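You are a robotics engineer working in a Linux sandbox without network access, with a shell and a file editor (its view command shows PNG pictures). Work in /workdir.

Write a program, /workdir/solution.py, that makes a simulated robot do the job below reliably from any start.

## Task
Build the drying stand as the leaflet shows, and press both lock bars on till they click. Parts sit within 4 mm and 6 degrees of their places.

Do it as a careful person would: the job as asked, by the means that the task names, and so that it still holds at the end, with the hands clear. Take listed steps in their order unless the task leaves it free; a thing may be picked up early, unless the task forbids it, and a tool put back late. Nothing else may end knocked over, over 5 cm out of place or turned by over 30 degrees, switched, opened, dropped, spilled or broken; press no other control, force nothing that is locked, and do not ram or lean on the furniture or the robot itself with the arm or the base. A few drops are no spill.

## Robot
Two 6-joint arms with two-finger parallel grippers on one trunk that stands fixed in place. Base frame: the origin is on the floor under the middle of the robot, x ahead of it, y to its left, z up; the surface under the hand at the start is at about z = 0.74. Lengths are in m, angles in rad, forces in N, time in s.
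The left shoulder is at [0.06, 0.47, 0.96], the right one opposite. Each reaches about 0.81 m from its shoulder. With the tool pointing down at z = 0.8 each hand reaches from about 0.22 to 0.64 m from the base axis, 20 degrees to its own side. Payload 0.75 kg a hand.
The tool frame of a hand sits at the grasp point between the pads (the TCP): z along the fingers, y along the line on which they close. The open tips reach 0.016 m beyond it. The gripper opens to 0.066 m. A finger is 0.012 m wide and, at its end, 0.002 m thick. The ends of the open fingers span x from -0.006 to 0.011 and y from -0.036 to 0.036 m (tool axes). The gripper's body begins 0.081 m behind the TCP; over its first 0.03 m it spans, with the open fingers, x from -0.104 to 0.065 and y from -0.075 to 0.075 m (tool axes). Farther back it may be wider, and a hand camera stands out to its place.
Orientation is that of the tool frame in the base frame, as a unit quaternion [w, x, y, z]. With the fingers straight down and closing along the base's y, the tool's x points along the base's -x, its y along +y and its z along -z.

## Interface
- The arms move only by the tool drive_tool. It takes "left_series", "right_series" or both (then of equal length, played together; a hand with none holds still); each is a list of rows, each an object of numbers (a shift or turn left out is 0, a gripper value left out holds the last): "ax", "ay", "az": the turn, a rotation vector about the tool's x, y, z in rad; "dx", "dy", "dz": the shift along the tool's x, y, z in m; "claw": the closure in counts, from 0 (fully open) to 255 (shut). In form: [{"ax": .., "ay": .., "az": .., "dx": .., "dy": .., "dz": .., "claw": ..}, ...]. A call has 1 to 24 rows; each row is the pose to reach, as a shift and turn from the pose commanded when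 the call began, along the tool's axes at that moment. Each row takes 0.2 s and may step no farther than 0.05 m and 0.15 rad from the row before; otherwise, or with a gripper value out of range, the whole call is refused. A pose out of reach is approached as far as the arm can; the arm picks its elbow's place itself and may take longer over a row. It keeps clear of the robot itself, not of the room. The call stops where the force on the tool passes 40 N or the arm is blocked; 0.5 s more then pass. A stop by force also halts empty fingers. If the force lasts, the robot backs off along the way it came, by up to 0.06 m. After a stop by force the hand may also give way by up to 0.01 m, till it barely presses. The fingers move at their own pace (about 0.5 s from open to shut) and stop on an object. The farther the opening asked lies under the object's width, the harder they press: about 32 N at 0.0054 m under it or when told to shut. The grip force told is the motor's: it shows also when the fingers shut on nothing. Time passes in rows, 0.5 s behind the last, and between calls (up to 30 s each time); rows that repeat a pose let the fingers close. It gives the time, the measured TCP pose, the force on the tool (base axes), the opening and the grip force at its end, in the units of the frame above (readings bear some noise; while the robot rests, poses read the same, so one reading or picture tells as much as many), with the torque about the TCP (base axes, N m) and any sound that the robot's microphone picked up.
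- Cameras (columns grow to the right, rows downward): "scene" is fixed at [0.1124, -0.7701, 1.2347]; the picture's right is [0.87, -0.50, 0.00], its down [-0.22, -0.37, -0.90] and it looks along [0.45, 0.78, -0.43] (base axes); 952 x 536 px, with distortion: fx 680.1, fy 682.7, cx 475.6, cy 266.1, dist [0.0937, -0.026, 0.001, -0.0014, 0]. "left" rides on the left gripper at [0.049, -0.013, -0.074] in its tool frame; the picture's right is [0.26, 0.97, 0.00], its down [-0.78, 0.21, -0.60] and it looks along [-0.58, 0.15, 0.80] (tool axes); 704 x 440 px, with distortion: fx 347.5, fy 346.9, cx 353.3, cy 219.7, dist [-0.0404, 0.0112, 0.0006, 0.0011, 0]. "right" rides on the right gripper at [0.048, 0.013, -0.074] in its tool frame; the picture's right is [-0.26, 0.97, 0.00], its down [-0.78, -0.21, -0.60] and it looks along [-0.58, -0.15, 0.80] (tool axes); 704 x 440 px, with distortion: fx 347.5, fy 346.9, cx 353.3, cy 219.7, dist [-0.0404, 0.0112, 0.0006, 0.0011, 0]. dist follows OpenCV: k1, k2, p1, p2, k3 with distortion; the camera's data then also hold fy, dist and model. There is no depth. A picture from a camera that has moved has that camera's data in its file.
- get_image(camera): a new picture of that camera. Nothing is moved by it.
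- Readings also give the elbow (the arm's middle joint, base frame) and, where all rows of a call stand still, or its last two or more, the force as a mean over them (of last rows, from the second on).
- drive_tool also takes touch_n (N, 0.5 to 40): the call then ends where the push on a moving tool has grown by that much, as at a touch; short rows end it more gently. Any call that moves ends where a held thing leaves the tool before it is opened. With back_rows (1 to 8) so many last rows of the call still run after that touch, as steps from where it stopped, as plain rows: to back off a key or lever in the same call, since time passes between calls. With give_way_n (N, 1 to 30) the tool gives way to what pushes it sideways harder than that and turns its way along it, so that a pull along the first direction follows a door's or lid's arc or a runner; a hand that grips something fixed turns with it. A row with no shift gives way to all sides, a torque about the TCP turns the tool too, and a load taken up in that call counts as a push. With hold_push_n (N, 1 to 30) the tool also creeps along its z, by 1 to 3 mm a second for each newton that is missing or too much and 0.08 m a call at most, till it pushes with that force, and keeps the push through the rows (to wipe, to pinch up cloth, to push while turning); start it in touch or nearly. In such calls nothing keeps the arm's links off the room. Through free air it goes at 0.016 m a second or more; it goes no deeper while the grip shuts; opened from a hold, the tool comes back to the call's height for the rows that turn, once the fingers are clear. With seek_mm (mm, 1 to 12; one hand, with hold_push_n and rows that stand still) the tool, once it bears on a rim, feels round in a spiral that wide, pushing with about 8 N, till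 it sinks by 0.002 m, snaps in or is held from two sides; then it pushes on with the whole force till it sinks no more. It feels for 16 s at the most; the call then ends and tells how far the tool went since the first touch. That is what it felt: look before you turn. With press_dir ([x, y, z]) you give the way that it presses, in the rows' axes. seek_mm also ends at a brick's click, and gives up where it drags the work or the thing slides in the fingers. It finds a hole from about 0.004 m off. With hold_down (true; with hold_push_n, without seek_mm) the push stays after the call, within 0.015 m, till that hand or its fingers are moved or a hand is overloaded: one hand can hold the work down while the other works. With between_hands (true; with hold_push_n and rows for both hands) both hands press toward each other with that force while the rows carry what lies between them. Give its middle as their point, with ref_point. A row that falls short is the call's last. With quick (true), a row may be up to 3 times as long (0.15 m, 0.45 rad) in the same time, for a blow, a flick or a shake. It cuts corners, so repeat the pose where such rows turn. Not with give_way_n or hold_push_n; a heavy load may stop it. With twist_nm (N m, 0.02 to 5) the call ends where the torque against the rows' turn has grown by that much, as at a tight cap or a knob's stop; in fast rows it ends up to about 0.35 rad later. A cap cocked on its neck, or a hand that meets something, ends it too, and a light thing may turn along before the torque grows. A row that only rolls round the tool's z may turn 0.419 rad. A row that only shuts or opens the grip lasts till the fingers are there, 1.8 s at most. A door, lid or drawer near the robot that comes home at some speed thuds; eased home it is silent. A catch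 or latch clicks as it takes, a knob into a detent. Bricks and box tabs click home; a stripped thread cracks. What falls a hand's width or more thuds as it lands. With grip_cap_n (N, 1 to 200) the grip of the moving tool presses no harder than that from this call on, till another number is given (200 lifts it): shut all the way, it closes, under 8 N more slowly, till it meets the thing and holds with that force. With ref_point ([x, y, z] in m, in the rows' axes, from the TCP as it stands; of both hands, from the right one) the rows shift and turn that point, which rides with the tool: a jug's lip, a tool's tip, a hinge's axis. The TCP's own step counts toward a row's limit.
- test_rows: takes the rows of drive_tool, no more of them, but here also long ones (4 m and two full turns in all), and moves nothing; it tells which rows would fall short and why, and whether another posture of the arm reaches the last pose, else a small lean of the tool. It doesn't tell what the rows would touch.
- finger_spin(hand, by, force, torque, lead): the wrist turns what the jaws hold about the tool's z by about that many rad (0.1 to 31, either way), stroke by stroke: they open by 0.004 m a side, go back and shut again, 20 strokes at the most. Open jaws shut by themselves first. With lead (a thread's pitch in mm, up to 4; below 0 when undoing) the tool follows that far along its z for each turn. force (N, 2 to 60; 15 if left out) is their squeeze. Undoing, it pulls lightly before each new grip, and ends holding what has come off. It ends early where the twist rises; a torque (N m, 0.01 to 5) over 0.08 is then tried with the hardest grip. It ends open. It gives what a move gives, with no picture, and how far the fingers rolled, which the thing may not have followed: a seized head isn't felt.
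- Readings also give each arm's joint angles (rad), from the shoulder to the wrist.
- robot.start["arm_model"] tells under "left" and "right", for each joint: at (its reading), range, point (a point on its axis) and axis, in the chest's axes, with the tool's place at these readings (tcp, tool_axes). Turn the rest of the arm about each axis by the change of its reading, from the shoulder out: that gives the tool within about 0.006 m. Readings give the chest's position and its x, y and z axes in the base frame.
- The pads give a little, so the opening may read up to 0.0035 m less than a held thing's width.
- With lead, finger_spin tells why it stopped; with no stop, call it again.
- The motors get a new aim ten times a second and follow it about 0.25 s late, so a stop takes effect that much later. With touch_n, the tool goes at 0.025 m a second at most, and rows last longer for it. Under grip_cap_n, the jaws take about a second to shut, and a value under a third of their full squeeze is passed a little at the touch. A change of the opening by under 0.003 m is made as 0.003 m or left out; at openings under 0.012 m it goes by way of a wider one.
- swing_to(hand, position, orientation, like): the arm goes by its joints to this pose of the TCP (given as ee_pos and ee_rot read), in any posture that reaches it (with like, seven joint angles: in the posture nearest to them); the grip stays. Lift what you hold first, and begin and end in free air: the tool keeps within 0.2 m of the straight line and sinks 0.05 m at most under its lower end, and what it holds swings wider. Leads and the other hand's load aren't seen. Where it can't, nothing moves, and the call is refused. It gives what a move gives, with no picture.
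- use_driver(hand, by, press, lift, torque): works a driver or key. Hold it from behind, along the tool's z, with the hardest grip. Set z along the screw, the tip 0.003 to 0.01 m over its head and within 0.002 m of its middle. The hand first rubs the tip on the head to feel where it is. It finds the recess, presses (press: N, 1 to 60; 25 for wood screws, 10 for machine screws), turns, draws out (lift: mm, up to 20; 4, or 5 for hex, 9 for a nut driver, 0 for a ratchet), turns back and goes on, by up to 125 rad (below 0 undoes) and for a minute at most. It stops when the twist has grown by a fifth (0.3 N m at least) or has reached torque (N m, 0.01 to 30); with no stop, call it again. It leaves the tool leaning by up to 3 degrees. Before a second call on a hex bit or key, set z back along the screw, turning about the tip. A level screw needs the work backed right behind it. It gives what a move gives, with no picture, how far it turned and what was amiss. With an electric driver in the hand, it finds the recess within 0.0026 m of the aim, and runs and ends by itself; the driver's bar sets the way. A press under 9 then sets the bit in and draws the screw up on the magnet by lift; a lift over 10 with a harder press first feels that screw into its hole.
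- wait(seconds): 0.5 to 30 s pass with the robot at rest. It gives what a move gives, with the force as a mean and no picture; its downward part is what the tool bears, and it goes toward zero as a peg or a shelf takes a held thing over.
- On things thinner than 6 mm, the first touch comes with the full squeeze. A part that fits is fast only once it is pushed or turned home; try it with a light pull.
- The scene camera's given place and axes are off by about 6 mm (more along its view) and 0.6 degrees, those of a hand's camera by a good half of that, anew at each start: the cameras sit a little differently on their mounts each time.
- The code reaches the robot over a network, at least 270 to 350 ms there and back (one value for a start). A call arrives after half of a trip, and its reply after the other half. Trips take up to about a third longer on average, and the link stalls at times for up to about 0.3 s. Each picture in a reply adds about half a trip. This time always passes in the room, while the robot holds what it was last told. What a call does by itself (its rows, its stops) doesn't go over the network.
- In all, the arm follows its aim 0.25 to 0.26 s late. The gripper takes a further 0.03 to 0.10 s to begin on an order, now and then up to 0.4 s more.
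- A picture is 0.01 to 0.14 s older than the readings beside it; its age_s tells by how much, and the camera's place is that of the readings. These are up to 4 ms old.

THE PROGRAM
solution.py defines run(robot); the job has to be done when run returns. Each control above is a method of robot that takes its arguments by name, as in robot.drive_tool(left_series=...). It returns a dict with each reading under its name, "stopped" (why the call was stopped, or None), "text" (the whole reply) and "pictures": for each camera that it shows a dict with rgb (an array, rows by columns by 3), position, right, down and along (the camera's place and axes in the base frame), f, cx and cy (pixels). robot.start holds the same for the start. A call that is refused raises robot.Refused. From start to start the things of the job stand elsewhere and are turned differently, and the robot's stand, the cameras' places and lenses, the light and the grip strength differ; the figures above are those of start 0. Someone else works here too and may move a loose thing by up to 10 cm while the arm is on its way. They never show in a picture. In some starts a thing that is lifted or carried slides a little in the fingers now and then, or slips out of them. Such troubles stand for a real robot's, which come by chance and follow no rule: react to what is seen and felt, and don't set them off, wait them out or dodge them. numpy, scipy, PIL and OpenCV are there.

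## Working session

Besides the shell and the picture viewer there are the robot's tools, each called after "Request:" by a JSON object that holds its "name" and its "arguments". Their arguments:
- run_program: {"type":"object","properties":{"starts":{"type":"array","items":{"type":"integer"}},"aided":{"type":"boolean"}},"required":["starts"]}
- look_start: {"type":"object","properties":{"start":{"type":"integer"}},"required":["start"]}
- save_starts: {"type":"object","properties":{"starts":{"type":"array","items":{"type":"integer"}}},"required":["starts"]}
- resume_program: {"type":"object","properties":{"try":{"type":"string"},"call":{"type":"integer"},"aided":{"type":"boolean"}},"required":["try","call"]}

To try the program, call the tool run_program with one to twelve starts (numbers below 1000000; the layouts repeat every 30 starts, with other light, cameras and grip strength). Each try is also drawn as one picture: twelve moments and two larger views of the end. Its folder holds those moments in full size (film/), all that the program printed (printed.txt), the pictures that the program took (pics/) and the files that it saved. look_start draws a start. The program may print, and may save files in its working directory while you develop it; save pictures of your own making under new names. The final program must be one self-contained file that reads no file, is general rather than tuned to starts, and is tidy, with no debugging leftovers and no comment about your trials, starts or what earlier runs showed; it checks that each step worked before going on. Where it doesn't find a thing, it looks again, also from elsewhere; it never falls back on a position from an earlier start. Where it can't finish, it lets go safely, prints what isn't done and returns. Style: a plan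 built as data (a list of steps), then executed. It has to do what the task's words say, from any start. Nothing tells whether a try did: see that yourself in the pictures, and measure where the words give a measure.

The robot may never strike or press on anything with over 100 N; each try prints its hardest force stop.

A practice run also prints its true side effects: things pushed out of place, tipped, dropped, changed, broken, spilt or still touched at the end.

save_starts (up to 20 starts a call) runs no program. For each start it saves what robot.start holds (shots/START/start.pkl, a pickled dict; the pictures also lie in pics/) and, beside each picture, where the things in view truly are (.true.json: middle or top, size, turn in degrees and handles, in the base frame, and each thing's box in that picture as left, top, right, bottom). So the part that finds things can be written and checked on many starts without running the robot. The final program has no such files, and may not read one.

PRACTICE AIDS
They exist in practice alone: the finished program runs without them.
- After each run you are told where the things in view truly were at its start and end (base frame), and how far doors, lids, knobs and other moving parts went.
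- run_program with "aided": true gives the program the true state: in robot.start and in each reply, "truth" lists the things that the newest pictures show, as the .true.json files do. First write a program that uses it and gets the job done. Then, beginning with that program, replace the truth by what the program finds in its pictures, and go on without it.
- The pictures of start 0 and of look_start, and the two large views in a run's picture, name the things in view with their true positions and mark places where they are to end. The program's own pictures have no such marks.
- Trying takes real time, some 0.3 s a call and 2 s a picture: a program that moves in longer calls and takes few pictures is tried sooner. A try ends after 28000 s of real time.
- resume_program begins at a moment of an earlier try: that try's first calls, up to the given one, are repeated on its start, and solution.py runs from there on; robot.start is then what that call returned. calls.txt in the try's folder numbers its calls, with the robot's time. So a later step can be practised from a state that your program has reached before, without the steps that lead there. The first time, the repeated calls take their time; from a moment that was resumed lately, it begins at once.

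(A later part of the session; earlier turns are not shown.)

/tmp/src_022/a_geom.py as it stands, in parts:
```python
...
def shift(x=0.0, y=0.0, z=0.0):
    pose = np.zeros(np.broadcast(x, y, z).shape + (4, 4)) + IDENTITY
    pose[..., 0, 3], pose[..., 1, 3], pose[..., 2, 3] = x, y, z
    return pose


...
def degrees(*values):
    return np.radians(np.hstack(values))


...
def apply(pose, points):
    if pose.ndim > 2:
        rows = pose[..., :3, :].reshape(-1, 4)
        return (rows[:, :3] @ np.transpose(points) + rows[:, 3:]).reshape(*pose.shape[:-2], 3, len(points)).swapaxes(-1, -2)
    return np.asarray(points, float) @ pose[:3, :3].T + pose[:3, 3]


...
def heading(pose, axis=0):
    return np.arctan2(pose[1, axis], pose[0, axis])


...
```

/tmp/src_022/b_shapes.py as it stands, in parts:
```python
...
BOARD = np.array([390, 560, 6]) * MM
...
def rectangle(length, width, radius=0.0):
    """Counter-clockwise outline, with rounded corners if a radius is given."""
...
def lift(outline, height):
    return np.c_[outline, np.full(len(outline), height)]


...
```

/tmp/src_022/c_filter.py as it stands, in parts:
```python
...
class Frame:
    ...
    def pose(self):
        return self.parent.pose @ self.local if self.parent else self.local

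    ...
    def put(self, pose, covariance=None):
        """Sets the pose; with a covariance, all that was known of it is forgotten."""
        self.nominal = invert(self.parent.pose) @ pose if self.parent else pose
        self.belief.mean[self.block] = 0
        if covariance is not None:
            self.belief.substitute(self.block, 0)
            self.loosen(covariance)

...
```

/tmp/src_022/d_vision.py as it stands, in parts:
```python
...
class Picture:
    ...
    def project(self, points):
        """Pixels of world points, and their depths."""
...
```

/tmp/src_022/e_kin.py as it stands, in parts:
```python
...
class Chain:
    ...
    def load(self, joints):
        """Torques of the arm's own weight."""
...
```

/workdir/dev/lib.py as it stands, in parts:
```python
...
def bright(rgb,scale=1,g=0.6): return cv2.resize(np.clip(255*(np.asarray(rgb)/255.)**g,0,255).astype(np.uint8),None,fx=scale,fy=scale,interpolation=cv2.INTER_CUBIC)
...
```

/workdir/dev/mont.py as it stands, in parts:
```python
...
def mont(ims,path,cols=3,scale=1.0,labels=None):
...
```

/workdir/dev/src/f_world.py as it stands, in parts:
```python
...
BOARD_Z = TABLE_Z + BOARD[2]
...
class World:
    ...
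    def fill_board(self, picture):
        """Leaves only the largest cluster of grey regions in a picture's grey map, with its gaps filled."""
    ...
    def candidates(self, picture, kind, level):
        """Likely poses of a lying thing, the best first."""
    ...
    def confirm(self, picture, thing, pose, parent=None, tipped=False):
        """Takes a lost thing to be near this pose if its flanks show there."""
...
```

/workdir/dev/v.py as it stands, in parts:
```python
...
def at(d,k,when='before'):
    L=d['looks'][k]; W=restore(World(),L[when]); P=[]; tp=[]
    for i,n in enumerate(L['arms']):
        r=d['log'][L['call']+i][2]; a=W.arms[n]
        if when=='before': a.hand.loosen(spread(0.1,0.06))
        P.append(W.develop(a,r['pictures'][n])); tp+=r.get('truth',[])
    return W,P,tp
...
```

```bash
cd /workdir/dev && cat src/k_* src/j_*
```

```text
# --------------------------------------------------------------------------
# The job
# --------------------------------------------------------------------------

class Job(Hands):
    """The checks and the actions that the plan is made of."""

    def __init__(self, robot):
        super().__init__(robot)
        self.surprises = {}
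        self.arranged, self.locked = set(), set()
        self.intended = None
        self.inspected = False

    def occupants(self, kind):
        """The parts that sit in their seats, by the seat's number. A rail has play along its notches."""
        seated = {}
        for part, (index, seat) in itertools.product(self.planner.parts(), enumerate(SEATS[kind])):
            offset = invert(self.world.base.pose @ seat) @ part.pose
            straight = min(abs(offset[0, 0]), 1 if kind == "rail" else offset[2, 2]) > np.cos(4 * DEG)
            miss = (apply(offset, part.shape.middle) - part.shape.middle) * [0.4 if kind == "rail" else 1, 1, 1]
            if part.kind == kind and straight and np.linalg.norm(miss) < 3.2 * MM:
                seated[index] = part
        return seated

    def is_sound(self):
        return not self.world.shaken

    def start_afresh(self):
        self.clear()
        self.world.forget()
        self.pictures_taken.clear()
        for name in self.world.arms:
            self.views[name].clear()

    def has_found(self, *kinds):
        return not self.world.lost(*kinds)

    def find(self, *kinds):
        if not self.pictures_taken:
            self.look(*self.arms)
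        self.search(*kinds)

    def is_calibrated(self, name):
        return len(self.views[name]) >= 3 and self.surprises[name] < 4 * MM

    def calibrate(self, name):
        """Looks at the board from a new and lower posture, and notes how far off the arm's model was."""
        board, arm, views = self.world.board, self.world.arms[name], self.views[name]
        self.surprises[name] = np.inf
        points = apply(board.pose, patch(0, -0.12 * arm.chain.side, 0.17, 0.17))
        self.overlook([arm], points, [max(0.44 - 0.08 * len(views), 0.28)], [50, 65, 80], views)
        believed = invert(board.pose) @ arm.hand.pose
        pictures, sightings = self.look(arm)
        self.world.shaken |= len(views) > 6 or not self.world.agrees(sightings)
        self.world.detect(pictures[0])
        self.surprises[name] = apart(believed, invert(board.pose) @ arm.hand.pose)[0]

    def is_arranged(self, *kinds):
        return kinds in self.arranged

    def arrange(self, *kinds):
        move, self.intended = self.planner.base_move(kinds, self.intended)
        if move:
            self.tow(move)
            self.examine(1)
        else:
            self.arranged.add(kinds)

    def examine(self, count):
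        """Looks afresh at the base and at all that has been put on it, from that many sides."""
        base, views = self.world.base, []
        parts = [part for part in self.planner.parts() if part.parent is base]
        for part in parts:
            part.unsettle(1, 0.7)
        points = np.concatenate([apply(part.pose, part.shape.probes[::1 + len(part.shape.probes) // 8]) for part in [base, *parts]])
        for _ in range(count):
            pictures, sightings = self.look(self.overlook(self.arms, points, [0.27, 0.33, 0.4], [35, 50, 65], views))
            for part in parts:
                if part.found and part not in self.occupants(part.kind).values():
                    self.world.try_seat(pictures, part, Evidence(sightings, part).share)

    def has_fitted(self, kind, count):
        return len(self.occupants(kind)) >= count

    def fit(self, kind, _):
        """Makes one move toward filling a seat."""
        world = self.world
        self.search(kind)
        seated = self.occupants(kind)
        loose = [part for part in self.planner.parts(*seated.values()) if part.kind == kind]
        if not loose or not world.base.found:
            return
        if any(part.parent for part in loose) and not self.inspected:
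            self.inspect()
            return
        loose = [part for part in loose if part.dropped or part.parent] or loose
        if loose[0].parent and any(self.occupants(each) for each in {"upright": ["rail"], "rail": ["bar"]}.get(kind, [])):
            raise Trouble(f"the {kind} sits badly under other parts")
        move = self.planner.next_move(loose, world.base.pose @ SEATS[kind], seated)
        if move.cost == np.inf:
            for part in loose:
                part.found = part.parent is not None
            raise Trouble(f"no hand can bring the {kind} to its place")
        self.inspected = self.rig.clicked = False
        self.pick(move)
        if move.seat is None:
            self.lay_down(move.arm, move.goal)
        else:
            self.insert(move.arm, SEATS[kind][move.seat])
            if kind == "bar" and self.rig.clicked:
                self.locked.add(move.seat)

    def slid_rails(self):
        """The seats whose rails lie off the middle, judged more strictly while no bar is on."""
        limit = 3.0 * MM if self.occupants("bar") else 2.2 * MM
        return {index: rail for index, rail in self.occupants("rail").items()
                if abs((invert(self.world.base.pose) @ rail.pose)[0, 3]) > limit}

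    def is_centred(self):
        return not self.slid_rails()

    def centre(self):
        seats = self.world.base.pose @ SEATS["rail"]
        move = cheapest([self.planner.direct([rail], seats, index) for index, rail in self.slid_rails().items()])
        if move.cost == np.inf:
            raise Trouble("no hand can reach the rail")
        self.inspected = False
        self.slide(move)
        self.examine(1)

    def has_locked(self, count):
        return len(self.locked) >= count

    def lock(self, _):
        for index, bar in self.occupants("bar").items():
            if index not in self.locked:
                self.inspected = self.rig.clicked = False
                self.tap(bar)
                if self.rig.clicked:
                    self.locked.add(index)

    def is_inspected(self):
        return self.inspected

    def were_rails_inspected(self):
        return self.inspected or self.has_fitted("bar", 1)

    def inspect(self):
        self.examine(2)
        self.inspected = True

    def recover(self):
        """Lays down what is still held, and draws the hands back from what they are close to."""
        for arm in self.arms:
            if self.held(arm):
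                self.unload(arm)
            elif not self.space(arm, WIDEST_GAP).allows(arm.joints, 15 * MM) or arm.gap < 5 * MM:
                self.back_off(arm)

    def is_clear(self):
        return all(np.abs(arm.joints - PARKED).max() <= 0.05 and not self.held(arm) for arm in self.arms)

    def clear(self):
        for arm in self.arms:
            self.park(arm)


# A step is tried till its check holds. An aid only makes the rest easier; a duty is
# part of the job; where a vital step fails, only the last step follows.
Step = collections.namedtuple("Step", "name check action arguments tries role")
AID, DUTY, VITAL = range(3)

PLAN = [
    Step("start afresh if the pictures belie what is believed", Job.is_sound, Job.start_afresh, (), 4, AID),
    Step("find the base", Job.has_found, Job.find, ("board", "base"), 10, VITAL),
    *(Step(f"learn the {name} arm's errors", Job.is_calibrated, Job.calibrate, (name,), 20, AID) for name in ("right", "left")),
    Step("find all parts", Job.has_found, Job.find, tuple(KIT), 4, AID),
    Step("bring the base's recess within reach", Job.is_arranged, Job.arrange, ("tray",), 4, AID),
    Step("lay the tray into the base", Job.has_fitted, Job.fit, ("tray", 1), 10, VITAL),
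    Step("bring the base within reach of both hands", Job.is_arranged, Job.arrange, ("upright", "rail", "bar"), 10, AID),
    *(Step(f"stand upright {count} in its slot", Job.has_fitted, Job.fit, ("upright", count), 10, VITAL) for count in (1, 2)),
    Step("keep the laid rails centred", Job.is_centred, Job.centre, (), 8, DUTY),
    *(Step(f"lay rail {count} into its notches", Job.has_fitted, Job.fit, ("rail", count), 10, VITAL) for count in (1, 2, 3, 4)),
    Step("look the rails over", Job.were_rails_inspected, Job.inspect, (), 3, AID),
    *(Step(f"set lock bar {count} on its pegs", Job.has_fitted, Job.fit, ("bar", count), 10, VITAL) for count in (1, 2)),
    Step("press both lock bars till they click", Job.has_locked, Job.lock, (2,), 3, DUTY),
    Step("look the stand over", Job.is_inspected, Job.inspect, (), 4, DUTY),
    Step("take the hands clear", Job.is_clear, Job.clear, (), 4, DUTY),
]


def next_step(job, tries):
    """The first step that is not done and may still be tried."""
    blocked = False
    for each in PLAN:
        if not each.check(job, *each.arguments):
            if tries[each] < each.tries and (not blocked or each is PLAN[-1]):
                return each
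            blocked |= each.role == VITAL
    return None


def run(robot):
    job, tries = Job(robot), collections.Counter()
    while current := next_step(job, tries):
        tries[current] += 1
        try:
            job.recover()
            current.action(job, *current.arguments)
        except Trouble as trouble:
            print(f"{current.name}: {trouble}")
    undone = [each.name for each in PLAN if each.role != AID and not each.check(job, *each.arguments)]
    print("Not done: " + "; ".join(undone) if undone else "The stand is built, and both lock bars have clicked.")
# --------------------------------------------------------------------------
# Handling: looking, picking up, sliding, lowering and letting go
# --------------------------------------------------------------------------

# Patches to search, in the board's axes: middle (x, y) and half size (x, y).
SEARCH_AREAS = [(0, -0.17, 0.19, 0.11), (-0.02, 0, 0.16, 0.14), (-0.02, 0.21, 0.16, 0.11), (0.1, 0, 0.14, 0.14),
                (-0.12, 0.1, 0.1, 0.15), (-0.12, -0.1, 0.1, 0.15), (0, 0.3, 0.18, 0.06), (0.15, -0.15, 0.1, 0.15),
                (0.15, 0.15, 0.1, 0.15)]
# Further heights to search at: across other parts, on the base, on the tray, on top of the stand.
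SEARCH_LEVELS = np.array([6, 20, 34, 162]) * MM
# Where a part is lowered, one try after the other, while it lands on the rim of its seat.
PROBES = shift(*np.array([(0, 0), (0, 0), (0, 0), (2, 0), (-2, 0), (0, 2), (0, 0), (0, -2), (3.5, 0), (-3.5, 0)]).T * MM)


def patch(x, y, half_x, half_y):
    return np.array([(x + i * half_x, y + j * half_y, 30 * MM) for i in np.linspace(-1, 1, 6) for j in np.linspace(-1, 1, 6)])


def misfit(shape, pose, goal):
    """How far a shape's points lie from where they belong, at the most."""
    return np.linalg.norm(apply(pose, shape.vertices) - apply(goal, shape.vertices), axis=1).max()


class Hands:
    def __init__(self, robot):
        self.world = World()
        self.rig = Rig(robot, self.world)
        self.planner = Planner(self.world)
        self.arms = list(self.world.arms.values())
        self.pictures_taken = collections.Counter()
        self.views = collections.defaultdict(list)
        for arm in self.arms:
            self.rig.anchor(arm)

    def other(self, arm):
        return self.arms[arm is self.arms[0]]

    def held(self, arm):
        return next((part for part in self.world.parts if part.holder is arm), None)

    def bodies(self, arm, joints):
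        """An arm's bodies and its load, at these joint angles."""
        poses, part = arm.poses(joints, arm.gap), self.held(arm)
        load = [Body(part.shape, poses[2] @ part.local)] if part else []
        return [Body(body.shape, pose) for body, pose in zip(arm.bodies, poses)] + load

    def space(self, arm, gap, scenery=True):
        part, other = self.held(arm), self.other(arm)
        obstacles = self.bodies(other, other.joints) + (self.planner.scenery() if scenery else [])
        return Space(arm, obstacles, gap, part and Body(part.shape, part.local))

    def moved(self, arm, stop=None):
        """Checks after a move that the load is still held and that the arm was not stopped."""
        part = self.held(arm)
        if part and arm.gap < GRIPS[part.kind].width - 5 * MM:
            self.world.drop(part)
            raise Trouble(f"the {part.kind} is not between the fingers")
        if stop:
            raise Trouble(f"the {arm.name} arm was {stop}")

    def travel(self, arm, joints, gap=None, then=()):
        """Takes an arm to joint angles, first parking the other if that is in the way there or of what then follows."""
        widest = max(arm.gap, gap or 0.0)
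        path = None
        if self.space(arm, widest, scenery=False).allows(np.array([joints, *then]), TRAVEL_CLEARANCE):
            path = self.space(arm, widest).route(arm.joints, joints)
        if path is None and joints is not PARKED:
            self.park(self.other(arm))
            path = self.space(arm, widest).route(arm.joints, joints)
        if path is None:
            raise Trouble(f"the {arm.name} arm has no free way")
        self.moved(arm, self.rig.follow(arm, path, gap))

    def park(self, arm):
        if np.abs(arm.joints - PARKED).max() > 0.05:
            self.travel(arm, PARKED)

    def glide(self, arm, pose, **options):
        self.moved(arm, self.rig.glide(arm, pose, **options))

    def look(self, *arms, focus=None):
        """Takes a picture with each of these hands and updates the belief."""
        pictures = [self.rig.photograph(arm) for arm in arms]
        for arm, picture in zip(arms, pictures):
            self.pictures_taken[arm] += 1
            if self.pictures_taken[arm] <= 3 and not self.held(arm):
                self.world.aim_camera(arm, picture)
        return pictures, self.world.absorb(pictures, focus)

    def overlook(self, arms, points, distances, elevations, views):
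        """Brings the best placed of these free hands' cameras over some points, for a view that is added to earlier ones."""
        options = [(*self.planner.viewpoint(arm, points, distances, elevations, self.bodies(self.other(arm), PARKED), views), arm)
                   for arm in arms if not self.held(arm)]
        _, joints, arm = min(options, key=lambda option: option[0])
        if joints is None:
            raise Trouble("no camera can get a view")
        views.append(arm.poses(joints, arm.gap)[2] @ arm.camera.local)
        self.park(self.other(arm))
        self.travel(arm, joints, WIDEST_GAP)
        return arm

    def search(self, *kinds):
        """Looks from above till no thing of these kinds is lost: first where one was last, then all over."""
        world = self.world
        for _ in range(4):
            if world.lost("board"):
                points = apply(world.board.pose, patch(0, 0, 0.24, 0.33))
                world.detect(self.look(self.overlook(self.arms, points, [0.45, 0.52], [62, 74, 85], self.views["board"]))[0][0])
        lasts = [apply(invert(world.board.pose), part.pose[:3, 3]) for part in world.lost(*kinds)]
        areas = [(*place[:2].round(2), size, size) for size in (0.12, 0.15) for place in lasts if place[2] > -0.05]
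        for area in areas + SEARCH_AREAS:
            if world.board.found and world.lost(*kinds):
                points, views = apply(world.board.pose, patch(*area)), self.views[area]
                picture = self.look(self.overlook(self.arms, points, [0.28, 0.35, 0.42], [62, 74, 85], views))[0][0]
                thorough = len(views) > 1 or any(part.dropped for part in world.lost(*kinds))
                world.detect(picture, SEARCH_LEVELS if thorough else ())
        if world.lost(*kinds):
            world.phantoms.clear()

    def watch(self, arm, points, bodies, shunned=()):
        """Brings a free hand's camera close to some points, if it can get there."""
        _, joints = self.planner.viewpoint(arm, points, [0.16, 0.21, 0.27, 0.35], [25, 38, 52], bodies, shunned)
        if joints is not None:
            path = self.space(arm, WIDEST_GAP).route(arm.joints, joints)
            if path is not None:
                self.moved(arm, self.rig.follow(arm, path, WIDEST_GAP))

    def grasp(self, move):
        """Closes a hand on a part, looking twice on the way in. The pinch counts as a miss till it holds."""
        arm, part, grip = move.arm, move.part, GRIPS[move.part.kind]
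        planned, offset = part.pose, move.roll @ move.pinch
        above, at = arm.solve(planned @ offset @ shift(z=[-APPROACH, 0]))[0]
        roomy = Space(arm, self.planner.scenery(), WIDEST_GAP).allows(above, 12 * MM)
        if not roomy:
            self.rig.grip(arm, grip.opening)
        self.world.misses.append(planned @ offset)
        self.travel(arm, above, WIDEST_GAP if roomy else None, [at])
        part.unsettle(1.5, 0.7)
        for back, stride in [(22 * MM, 8 * MM), (LAST_STRETCH, 5 * MM)]:
            verdict = Evidence(self.look(arm, focus=part)[1], part)
            if verdict.count > 25 and not verdict.likely:
                self.world.lose(part)
                self.world.phantoms.append(Body(part.shape, planned))
            if not part.found or misfit(part.shape, part.pose, planned) > 15 * MM:
                raise Trouble(f"the {part.kind} is not where it was")
            self.approach(arm, part, offset @ shift(z=-back), 6 * MM, stride=stride, gap=grip.opening)
        self.approach(arm, part, offset, 1.8 * MM, gap=grip.width + 4 * MM)
        self.rig.grip(arm, 0.0)
        part.put(part.pose @ move.roll)
        part.pinch(arm, move.pinch)
        self.moved(arm)
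        self.world.misses.clear()

    def approach(self, arm, part, offset, tolerance, **options):
        """Glides to a pose in a part's axes, a second time if the first falls short."""
        for _ in range(2):
            self.glide(arm, part.pose @ offset, **options)
            if apart(arm.hand.pose, part.pose @ offset)[0] < tolerance:
                return
        if apart(arm.hand.pose, part.pose @ offset)[0] > tolerance + 4 * MM:
            part.unsettle(5, 3)
            raise Trouble(f"the fingers did not get down beside the {part.kind}")

    def pick(self, move):
        rise = 14 * MM + (ENTRY[move.part.kind] if move.part.parent else 0.0)
        self.grasp(move)
        lifted = shift(z=rise) @ move.arm.hand.pose
        self.glide(move.arm, lifted, stride=5 * MM)
        self.glide(move.arm, lifted @ shift(z=-50 * MM), stride=12 * MM)

    def back_off(self, arm):
        """Draws a hand back from the work, along the fingers or upward, whichever has more room."""
        hand, steps = arm.hand.pose, np.linspace(0.25, 1, 4) * APPROACH
        ways = [hand @ shift(z=-steps), shift(z=steps / 2) @ hand @ shift(z=-steps / 2), shift(z=steps) @ hand]
        rooms = []
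        for way in ways:
            joints, strain = arm.solve(way)
            rooms.append(self.space(arm, arm.gap).clearance(joints, 2 * MM).sum() - np.isinf(strain).sum())
        self.glide(arm, ways[np.argmax(rooms)][-1], stride=10 * MM)

    def open_fingers(self, arm, gap):
        self.rig.follow(arm, [arm.joints])
        self.rig.grip(arm, gap)

    def tow(self, move):
        """Pinches the base's end wall, raises that end a little and draws the base along a path."""
        arm, base = move.arm, move.part
        self.park(self.other(arm))
        self.grasp(move)
        path = base.pose @ invert(move.goal[0]) @ move.goal
        halfway = [between(first, last, share) for first, last in zip(path, path[1:]) for share in (0, 0.5)]
        joints = arm.solve(shift(z=4 * MM) @ np.array([*halfway, path[-1]]) @ invert(base.local))[0]
        stop, aim = self.rig.follow(arm, joints), joints[-1].copy()
        # The soft waist trails far behind when it drags a load.
        for _ in range(2):
            lag = joints[-1, 0] - arm.joints[0]
            if not stop and abs(lag) > 0.006:
                aim[0] += np.clip(lag, -0.04, 0.04)
                stop = self.rig.follow(arm, [aim])
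        stop = stop or self.rig.glide(arm, shift(z=-3 * MM) @ arm.hand.pose)
        reached = base.pose
        self.open_fingers(arm, GRIPS["base"].opening + 2 * MM)
        base.lay(shift(*reached[:2, 3], self.world.board.pose[2, 3]) @ turn("z", heading(reached)), 10, 5)
        self.world.board.unsettle(1, 0.3)
        self.back_off(arm)
        self.moved(arm, stop)

    def placing(self, arm, goals, goal_costs=0.0):
        """The goal, and the twin of it, that a hand can best bring its load to."""
        part = self.held(arm)
        twins = GRIPS[part.kind].twins
        hands = np.reshape(goals, (-1, 1, 4, 4)) @ twins @ invert(part.local)
        costs = reach(arm, hands) + np.reshape(goal_costs, (-1, 1))
        costs = self.planner.approachable(arm, part.kind, shift(z=2 * MM) @ hands, costs, self.planner.scenery(), leeway=3 * MM)
        if not np.isfinite(costs).any():
            raise Trouble(f"the {part.kind} can't be put down as it is held")
        goal, twin = np.unravel_index(costs.argmin(), costs.shape)
        return np.reshape(goals, (-1, 4, 4))[goal], twins[twin]

    def lay_down(self, arm, goals, goal_costs=0.0):
        """Lays what a hand holds flat at the best of some spots."""
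        part = self.held(arm)
        goal, twin = self.placing(arm, goals, goal_costs)
        above, at = arm.solve(shift(z=[HOVER + 10 * MM, 0]) @ goal @ twin @ invert(part.local))[0]
        self.travel(arm, above, then=[at])
        part.unsettle(2, 1.5)
        self.look(arm)
        self.glide(arm, goal @ twin @ invert(part.local), stride=5 * MM)
        self.open_fingers(arm, GRIPS[part.kind].opening)
        part.lay(goal, 4, 3)
        self.back_off(arm)
        self.look(arm, focus=part)

    def put_aside(self, arm):
        """Lays what a hand holds wherever there is room."""
        self.glide(arm, shift(z=HOVER) @ arm.hand.pose)
        self.search("base")
        spots, rooms = self.planner.spots(self.held(arm), self.planner.parts(), 25 * MM, 6 * MM)
        self.lay_down(arm, spots, np.interp(rooms, [6 * MM, 30 * MM], [2, 0]))

    def set_down(self, arm):
        """Lowers what a hand holds onto whatever is right under it, and lets go."""
        part, poses = self.held(arm), shift(z=-np.arange(0, 0.4, 2 * MM)) @ arm.hand.pose
        joints, strain = arm.solve(poses)
        free = np.isfinite(strain) & (self.space(arm, arm.gap).clearance(joints, 1 * MM) >= 0)
        self.rig.glide(arm, poses[max(np.argmin(free) - 1, 0)], stride=5 * MM)
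        self.open_fingers(arm, GRIPS[part.kind].opening)
        self.world.drop(part)
        self.back_off(arm)

    def unload(self, arm):
        """Empties a hand: onto a free spot or, where that fails twice, right where it is."""
        for way in (self.put_aside, self.put_aside, self.set_down):
            try:
                if self.held(arm):
                    way(arm)
            except Trouble as trouble:
                print(f"empty the {arm.name} hand: {trouble}")

    def insert(self, arm, seat):
        """Lowers what a hand holds into a seat of the stand, watched by both cameras, and lets go."""
        part, base, watcher = self.held(arm), self.world.base, self.other(arm)
        entry, twin, aim = ENTRY[part.kind], self.placing(arm, base.pose @ seat)[1], seat

        def hand(height):
            return shift(z=height) @ base.pose @ aim @ twin @ invert(part.local)

        def miss():
            offsets = apply(part.pose @ invert(twin), LEADS[part.kind]) - apply(base.pose @ aim, LEADS[part.kind])
            return np.linalg.norm(offsets[:, :2], axis=1).max(), offsets[:, 2].max()

        def look():
            self.look(arm, watcher)
            if not base.found:
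                raise Trouble("the base is not where it was")

        above, at, behind = arm.solve(hand([entry + HOVER, 0, 0]) @ shift(z=[0, 0, -APPROACH]))[0]
        self.travel(arm, above, then=[at])
        points = part.shape.probes[part.shape.probes[:, 2] < 60 * MM]
        points = apply(shift(z=entry + 5 * MM) @ base.pose @ seat, points[::1 + len(points) // 30])
        bodies = [body for joints in (above, at, behind) for body in self.bodies(arm, joints)]
        self.watch(watcher, points, bodies)
        part.unsettle(2, 1.5)
        look()
        self.glide(arm, hand(entry + 8 * MM))
        for attempt, aim in enumerate(PROBES @ seat):
            if attempt % 4 == 2:
                self.watch(watcher, points, bodies, [arm.camera.pose, watcher.camera.pose])
                part.unsettle(2, 1.5)
            part.unsettle(0.3, 0.2)
            look()
            for _ in range(4):
                self.glide(arm, hand(entry + 2.5 * MM), stride=4 * MM)
                if miss()[0] < 0.7 * MM:
                    break
            self.glide(arm, hand(max(entry - 6 * MM, -1 * MM)), stride=4 * MM)
            part.unsettle(0.5, 0.5)
            base.unsettle(0.3, 0.1)
            look()
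            if miss()[1] < entry - 2.5 * MM:
                self.glide(arm, hand(0), stride=4 * MM, push=-5 * UP)
                if miss()[1] < max(entry / 2.5, 5 * MM):
                    break
            self.glide(arm, shift(z=5 * MM + max(entry - miss()[1], 0)) @ arm.hand.pose, stride=4 * MM)
        else:
            raise Trouble(f"the {part.kind} does not go in")
        if part.kind == "bar":
            self.press(arm)
        self.release(arm, twin)
        self.look(arm, watcher)

    def release(self, arm, twin=IDENTITY):
        """Lets go of a part that sits on the stand."""
        part, base = self.held(arm), self.world.base
        self.open_fingers(arm, GRIPS[part.kind].opening)
        part.put(part.pose @ invert(twin), spread(1.5, 1.2))
        part.holder, part.dropped = None, False
        part.attach(base)
        base.unsettle(1, 0.5)
        self.back_off(arm)

    def slide(self, move):
        """Pinches a rail where it lies in its notches, and slides it to the middle of the stand."""
        arm, base = move.arm, self.world.base
        self.grasp(move)
        into = invert(base.pose)
        self.approach(arm, base, shift(-(into @ move.part.pose)[0, 3], 0, 1 * MM) @ into @ arm.hand.pose, 1 * MM, stride=2 * MM)
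        self.release(arm)

    def press(self, arm):
        """Pushes down, harder each time, till there is a click."""
        joints = arm.joints
        for force in (28, 40, 52, 62):
            if not self.rig.clicked:
                self.rig.follow(arm, [joints], push=-force * UP)

    def tap(self, part):
        """Presses on the top of a part with shut fingers."""
        top = shift(*apply(part.pose, part.shape.middle + part.shape.half * UP))
        hands = products(top, turn("z", degrees(np.arange(0, 360, 20))), turn("y", degrees(-45, -30, -15, 0, 15, 30, 45)), DOWN, invert(TIP))
        costs = np.array([self.planner.approachable(arm, "rail", hands, reach(arm, hands), self.planner.scenery(part))
                          for arm in self.arms])
        if costs.min() == np.inf:
            raise Trouble(f"no hand can press on the {part.kind}")
        side, index = np.unravel_index(costs.argmin(), costs.shape)
        arm, offset = self.arms[side], invert(part.pose) @ hands[index]
        above, at = arm.solve(hands[index] @ shift(z=[-APPROACH, 0]))[0]
        self.travel(arm, above, WIDEST_GAP, [at])
        self.look(arm)
        self.approach(arm, part, shift(z=6 * MM) @ offset, 1.8 * MM, gap=0.0)
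        self.glide(arm, part.pose @ offset, stride=3 * MM, push=-5 * UP)
        self.press(arm)
        self.back_off(arm)
```

```bash
cd /workdir/dev && cat v.py rec.py; tail -n 22 src/b_*; head -n 30 src/c_*
```

```text
"v.py RUN look-indices... [r = recompute absorb, d = also detect]"
from lib import *
_s=open('/workdir/dev/rec.py').read(); exec(_s[:_s.index('class Rec')]); exec(_s[_s.index('def rel('):_s.index('_look=Hands')])
def at(d,k,when='before'):
    L=d['looks'][k]; W=restore(World(),L[when]); P=[]; tp=[]
    for i,n in enumerate(L['arms']):
        r=d['log'][L['call']+i][2]; a=W.arms[n]
        if when=='before': a.hand.loosen(spread(0.1,0.06))
        P.append(W.develop(a,r['pictures'][n])); tp+=r.get('truth',[])
    return W,P,tp
def over(W,P,scale=1):
    S=W.sight(P,W.known())
    for x in S: x.match(1.2)
    return [drawS(p,S,scale) for p in P]
if __name__=='__main__':
    ims=[]; A=sys.argv[1:]
    for a in A:
        if '_' in a: d=load(a.replace('_','_start'))
        if not a.isdigit(): continue
        W,P,tp=at(d,int(a),'before' if 'r' in A or 'd' in A else 'after')
        if 'r' in A or 'd' in A: W.absorb(P)
        if 'd' in A: W.detect(P[0])
        ims+=[bright(p.rgb,g=0.8) for p in P] if 'raw' in A else over(W,P)
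    mont(ims,'m0.png',3 if len(ims)>4 else 2,0.85 if len(ims)>4 else 1)


# ---- development recorder
import pickle as _pickle, traceback as _tb, time as _time
def support(S,p):
    e=Evidence(S,p); return e.share,e.count
def _frames(W):
    F=[W.board,*W.parts]
    for a in W.arms.values(): F+=[a.root,a.linkage,a.flange,a.hand,a.camera,*a.fingers,*a.links]
    return F
def snap(W):
    F=_frames(W)
    return dict(state=W.belief.state,fr=[(f.nominal.copy(),F.index(f.parent) if f.parent else None) for f in F],
        th=[(t.found,t.holder and t.holder.name,t.dropped) for t in [W.board,*W.parts]],arms={n:(a.joints.copy(),a.gap,W.greys.get(a)) for n,a in W.arms.items()})
def restore(W,s):
    F=_frames(W); W.belief.state=s['state']
    for f,(n,p) in zip(F,s['fr']): f.nominal=n.copy(); f.parent=None if p is None else F[p]
    for t,(f,h,c) in zip([W.board,*W.parts],s['th']): t.found=f; t.holder=W.arms[h] if h else None; t.dropped=c
    for n,(q,g,gr) in s['arms'].items():
        a=W.arms[n]; a.linkage.read(q); a.set_gap(g)
        if gr is not None: W.greys[a]=gr
    return W
class Rec:
    def __init__(s,robot):
        s._r=robot; s.start=robot.start; s.Refused=robot.Refused; s.log=[('start',{},s._small(robot.start))]; s.looks=[]; s.ev=[]; s.clock=0
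    def _small(s,r):
        r=dict(r)
        if r.get('pictures'): r['pictures']={k:dict(p,rgb=cv2.imencode('.jpg',p['rgb'][...,::-1],[cv2.IMWRITE_JPEG_QUALITY,95,cv2.IMWRITE_JPEG_SAMPLING_FACTOR,0x111111])[1]) for k,p in r['pictures'].items()}
        return r
    def note(s,t): s.ev.append('c%d L%d t%.0f %s'%(len(s.log)-1,len(s.looks),s.clock,t))
    def __getattr__(s,n):
        def f(**kw):
            try: r=getattr(s._r,n)(**kw)
            except s.Refused as e: s.log.append((n,kw,str(e))); s.note('REFUSED %s %s'%(n,str(e)[:200])); raise
            s.log.append((n,kw,s._small(r))); s.clock=r.get('clock',s.clock)
            if r.get('stopped'): s.note('STOP '+r['stopped'][:200])
            if r.get('heard'): s.note('SOUND %s'%r['heard'])
            return r
        return f
    def save(s,**kw):
        _pickle.dump(dict(log=s.log,looks=s.looks,**kw),open('log.pkl','wb')); open('events.txt','w').write('\n'.join(s.ev)+'\n')
def _d(x):
    if isinstance(x,ArmModel): return x.name
    if isinstance(x,Transfer):
        H=x.part.pose@x.pinch
        return '%s %s#%d cost %.1f lean %.0f roll %.0f'%(x.arm.name,x.part.kind,x.part.block.start//6-11,x.cost,np.degrees(np.arcsin(H[2,0])),np.degrees(np.arcsin(H[2,1])))
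    if isinstance(x,Thing): return x.kind
    if isinstance(x,np.ndarray): return str(x[:3,3].round(3)) if x.shape==(4,4) else ''
    return str(x)[:30] if isinstance(x,(str,int,float)) else ''
_R=[None]
def _wrap(cls,name):
    f=getattr(cls,name)
    def g(self,*a,**k):
        _R[0].note(name+' '+' '.join(map(_d,a)))
        try: return f(self,*a,**k)
        except Trouble as t:
            if not hasattr(t,'told'): t.told=1; _R[0].note('TROUBLE %s'%t)
            raise
    setattr(cls,name,g)
for _n in 'calibrate clear examine tap tow slide set_down grasp lay_down insert press open_fingers back_off watch arrange fit lock inspect nudge tumble'.split():
    if hasattr(Job,_n): _wrap(Job,_n)
def rel(W,p):
    O=min((invert(W.base.pose@s)@p.pose for s in SEATS[p.kind]),key=lambda O:np.linalg.norm(O[:3,3]))
    if O[0,0]<0: O=O@turn('z',np.pi)
    t=to_twist(O); return '%s[%.1f %.1f %.1f|%.1f %.1f %.1f]'%(p.kind[:3],*t[:3]*1e3,*np.degrees(t[3:]))
_look=Hands.look
def _lk(self,*arms,**kw):
    R=_R[0]; W=self.world; before=snap(W); c=len(R.log); t0=_time.process_time()
    P,S=_look(self,*arms,**kw)
    R.note('  look %s %.1fs '%('+'.join(a.name[0] for a in arms),_time.process_time()-t0)+' '.join('%s%d:%.2f/%d'%(p.kind[:3],i,*support(S,p)) for i,p in enumerate(W.parts) if support(S,p)[1] and (p.holder or support(S,p)[0]<0.55))
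           +' '+' '.join(rel(W,p) for p in W.parts if p.holder and p.kind!='base')+''.join(' LOST:'+p.kind for p in W.lost('board',*KIT))[:60])
    R.looks.append(dict(call=c,arms=[a.name for a in arms],before=before,after=snap(W)))
    return P,S
Hands.look=_lk
_det=World.detect
def _dt(W,p,*a):
    lost=W.lost('board',*KIT); _det(W,p,*a); n=[t for t in lost if t.found]
    if n: _R[0].note('  FOUND '+' '.join(t.kind+(str((1e3*(invert(W.board.pose)@t.pose)[:3,3]).round()) if len(n)<3 else '') for t in n))
World.detect=_dt
_gl=Hands.glide
def _g(self,arm,pose,**k):
    try: _gl(self,arm,pose,**k)
    finally:
        p=self.held(arm); _R[0].note('    glide err %s F %s gap %.1f %s'%(((arm.hand.pose-pose)[:3,3]*1e3).round(1),self.rig.force(arm).round(),arm.gap*1e3,rel(self.world,p) if p and p.kind!='base' else ''))
Hands.glide=_g
_init=Job.__init__
def _i(self,robot): robot.job=self; _init(self,robot)
Job.__init__=_i
_run=run
def run(robot):
    R=_R[0]=Rec(robot)
    try: _run(R)
    except Exception: R.note(_tb.format_exc()); print(_tb.format_exc()[-600:])
    finally:
        W=R.job.world; R.note('END '+' '.join(rel(W,p) for p in W.parts[1:] if p.parent is W.base)); R.save(end=snap(W)); print(' '*2500)

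def link_shapes():
    return [Shape(margin=8 * MM).box(xs, (-35, 35), (-30, 320)) for xs in [(-70, 30), (-28, 28)]]


def trunk_shape():
    shape = Shape(margin=5 * MM).box((-300, 185), (-600, 600), (0, 835))
    return shape.box((0, 125), (405, 535), (835, 1000)).box((0, 125), (-535, -405), (835, 1000))


def surroundings_shape():
    """The table, and the room left to the leaflet behind the board and to what lies beside it."""
    shape = Shape().box((-300, 700), (-900, 900), (-200, -6))
    shape.box((-150, 400), (360, 900), (-6, 62)).box((-150, 400), (-900, -420), (-6, 60))
    leaflet = [(222, -6), (380, 275), (700, 275), (700, -6)]
    return shape.solid(np.array([(x, y, z) for x, z in leaflet for y in (-400, 400)]) * MM)


SHAPES = {"base": base_shape(), "tray": tray_shape(), "upright": upright_shape(), "rail": rail_shape(),
          "bar": Shape("teal").block(BAR), "board": board_shape()}


# --------------------------------------------------------------------------
# The filter: a tree of frames with uncertain poses
# --------------------------------------------------------------------------

class Belief:
    """Mean and covariance of all frames' deviations from their nominal poses."""

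    def __init__(self):
        self.mean = np.zeros(0)
        self.cov = np.zeros((0, 0))

    @property
    def state(self):
        return self.mean.copy(), self.cov.copy()

    @state.setter
    def state(self, state):
        self.mean, self.cov = state[0].copy(), state[1].copy()

    def extend(self, covariance):
        count = len(covariance)
        block = slice(len(self.mean), len(self.mean) + count)
        self.mean = np.pad(self.mean, (0, count))
        self.cov = np.pad(self.cov, (0, count))
        self.cov[block, block] = covariance
        return block

    def substitute(self, block, rows):
        """Makes a block's errors the given linear function of all errors."""
        change = np.eye(len(self.mean))
```

```bash
cd /workdir/dev && cat > bv.py <<'EOF'
from v import *
ims=[]
for a in sys.argv[1:]:
    nm,L=a.split(':'); L=int(L); d=load(nm.replace('_','_start'))
    W,P,_=at(d,L,'after'); p=P[0]; raw=p.colours['grey'].copy()
    W.board.found=False; W.board.put(shift(0.47,0,BOARD_Z))
    W.fill_board(p); c=W.candidates(p,'board',0.0)[:1]
    im=bright(p.rgb,g=0.8).astype(np.float32); im[...,0]+=raw*70; im=np.clip(im,0,255).astype(np.uint8).copy()
    cs,_=cv2.findContours((p.colours['grey']>0.5).astype(np.uint8),cv2.RETR_EXTERNAL,cv2.CHAIN_APPROX_SIMPLE); cv2.drawContours(im,cs,-1,(255,255,0),1)
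    def dr(pose,col):
        ring=lift(rectangle(*BOARD[:2]),0); pts=np.concatenate([np.linspace(a,b,20) for a,b in zip(ring,np.roll(ring,-1,0))])
        px,dp=p.project(apply(pose,pts)); cv2.polylines(im,[px.astype(np.int32)],True,col,1)
    for x in c: dr(x,(0,128,255))
    ok=any(W.confirm(p,W.board,x) for x in c)
    if ok: dr(W.board.pose,(0,255,0))
    cv2.putText(im,a+' '+str(ok),(5,20),0,0.7,(255,255,255),2); print(a,ok,[x[:2,3].round(3) for x in c],W.board.pose[:2,3].round(3),np.degrees(heading(W.board.pose)).round(1))
    ims.append(im)
mont(ims,'m0.png',3 if len(ims)>4 else 2,0.85 if len(ims)>4 else 1)
EOF
ls ../runs | grep -E "start(120|128|149|150|167|169|171)$"; python bv.py 018_120:1 018_128:1 022_167:1 022_171:1 022_169:1 020_149:1
```

```text
018_start120
020_start128
020_start149
021_start150
022_start167
022_start169
022_start171
018_120:1 True [array([ 0.418, -0.04 ])] [ 0.412 -0.05 ] -88.2Traceback (most recent call last):
  File "/workdir/dev/bv.py", line 4, in <module>
    nm,L=a.split(':'); L=int(L); d=load(nm.replace('_','_start'))
                                   ~~~~^^^^^^^^^^^^^^^^^^^^^^^^^^
  File "/workdir/dev/lib.py", line 49, in load
    d=pickle.load(open(f'/workdir/runs/{run}/log.pkl','rb'))
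                  ~~~~^^^^^^^^^^^^^^^^^^^^^^^^^^^^^^^^^^^^^
FileNotFoundError: [Errno 2] No such file or directory: '/workdir/runs/018_start128/log.pkl'
```

View /workdir/dev/m0.png

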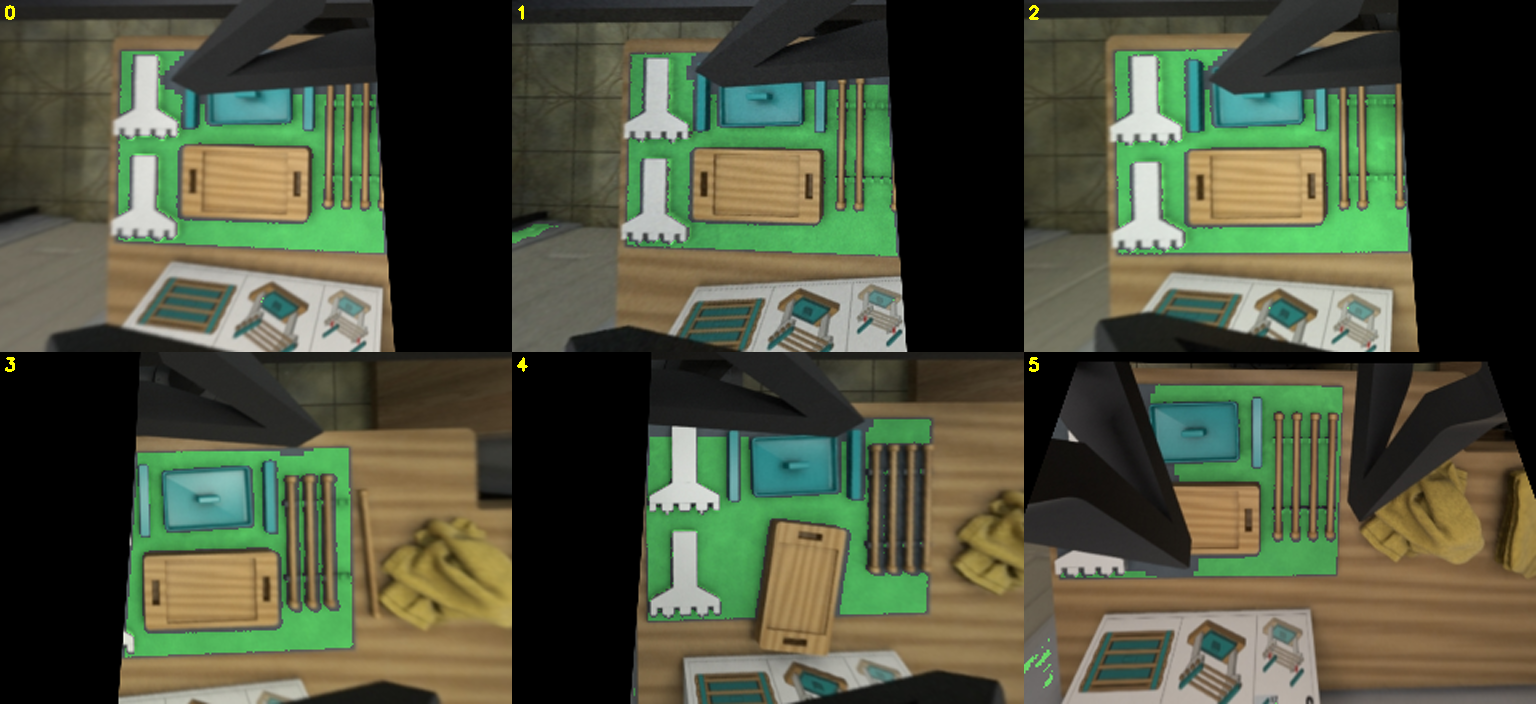

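```bash
cd /workdir/dev && python bv.py 018_120:1 020_128:1 022_167:1 022_171:1 022_169:1 020_149:1
```

```text
018_120:1 True [array([ 0.418, -0.04 ])] [ 0.412 -0.05 ] -88.2
020_128:1 True [array([ 0.418, -0.022])] [ 0.415 -0.006] 0.5
022_167:1 True [array([0.418, 0.02 ])] [0.417 0.021] -1.6
022_171:1 False [array([0.418, 0.026])] [0.47 0.  ] 0.0
022_169:1 False [array([0.394, 0.008])] [0.47 0.  ] 0.0
020_149:1 False [array([ 0.406, -0.118])] [0.47 0.  ] 0.0
```

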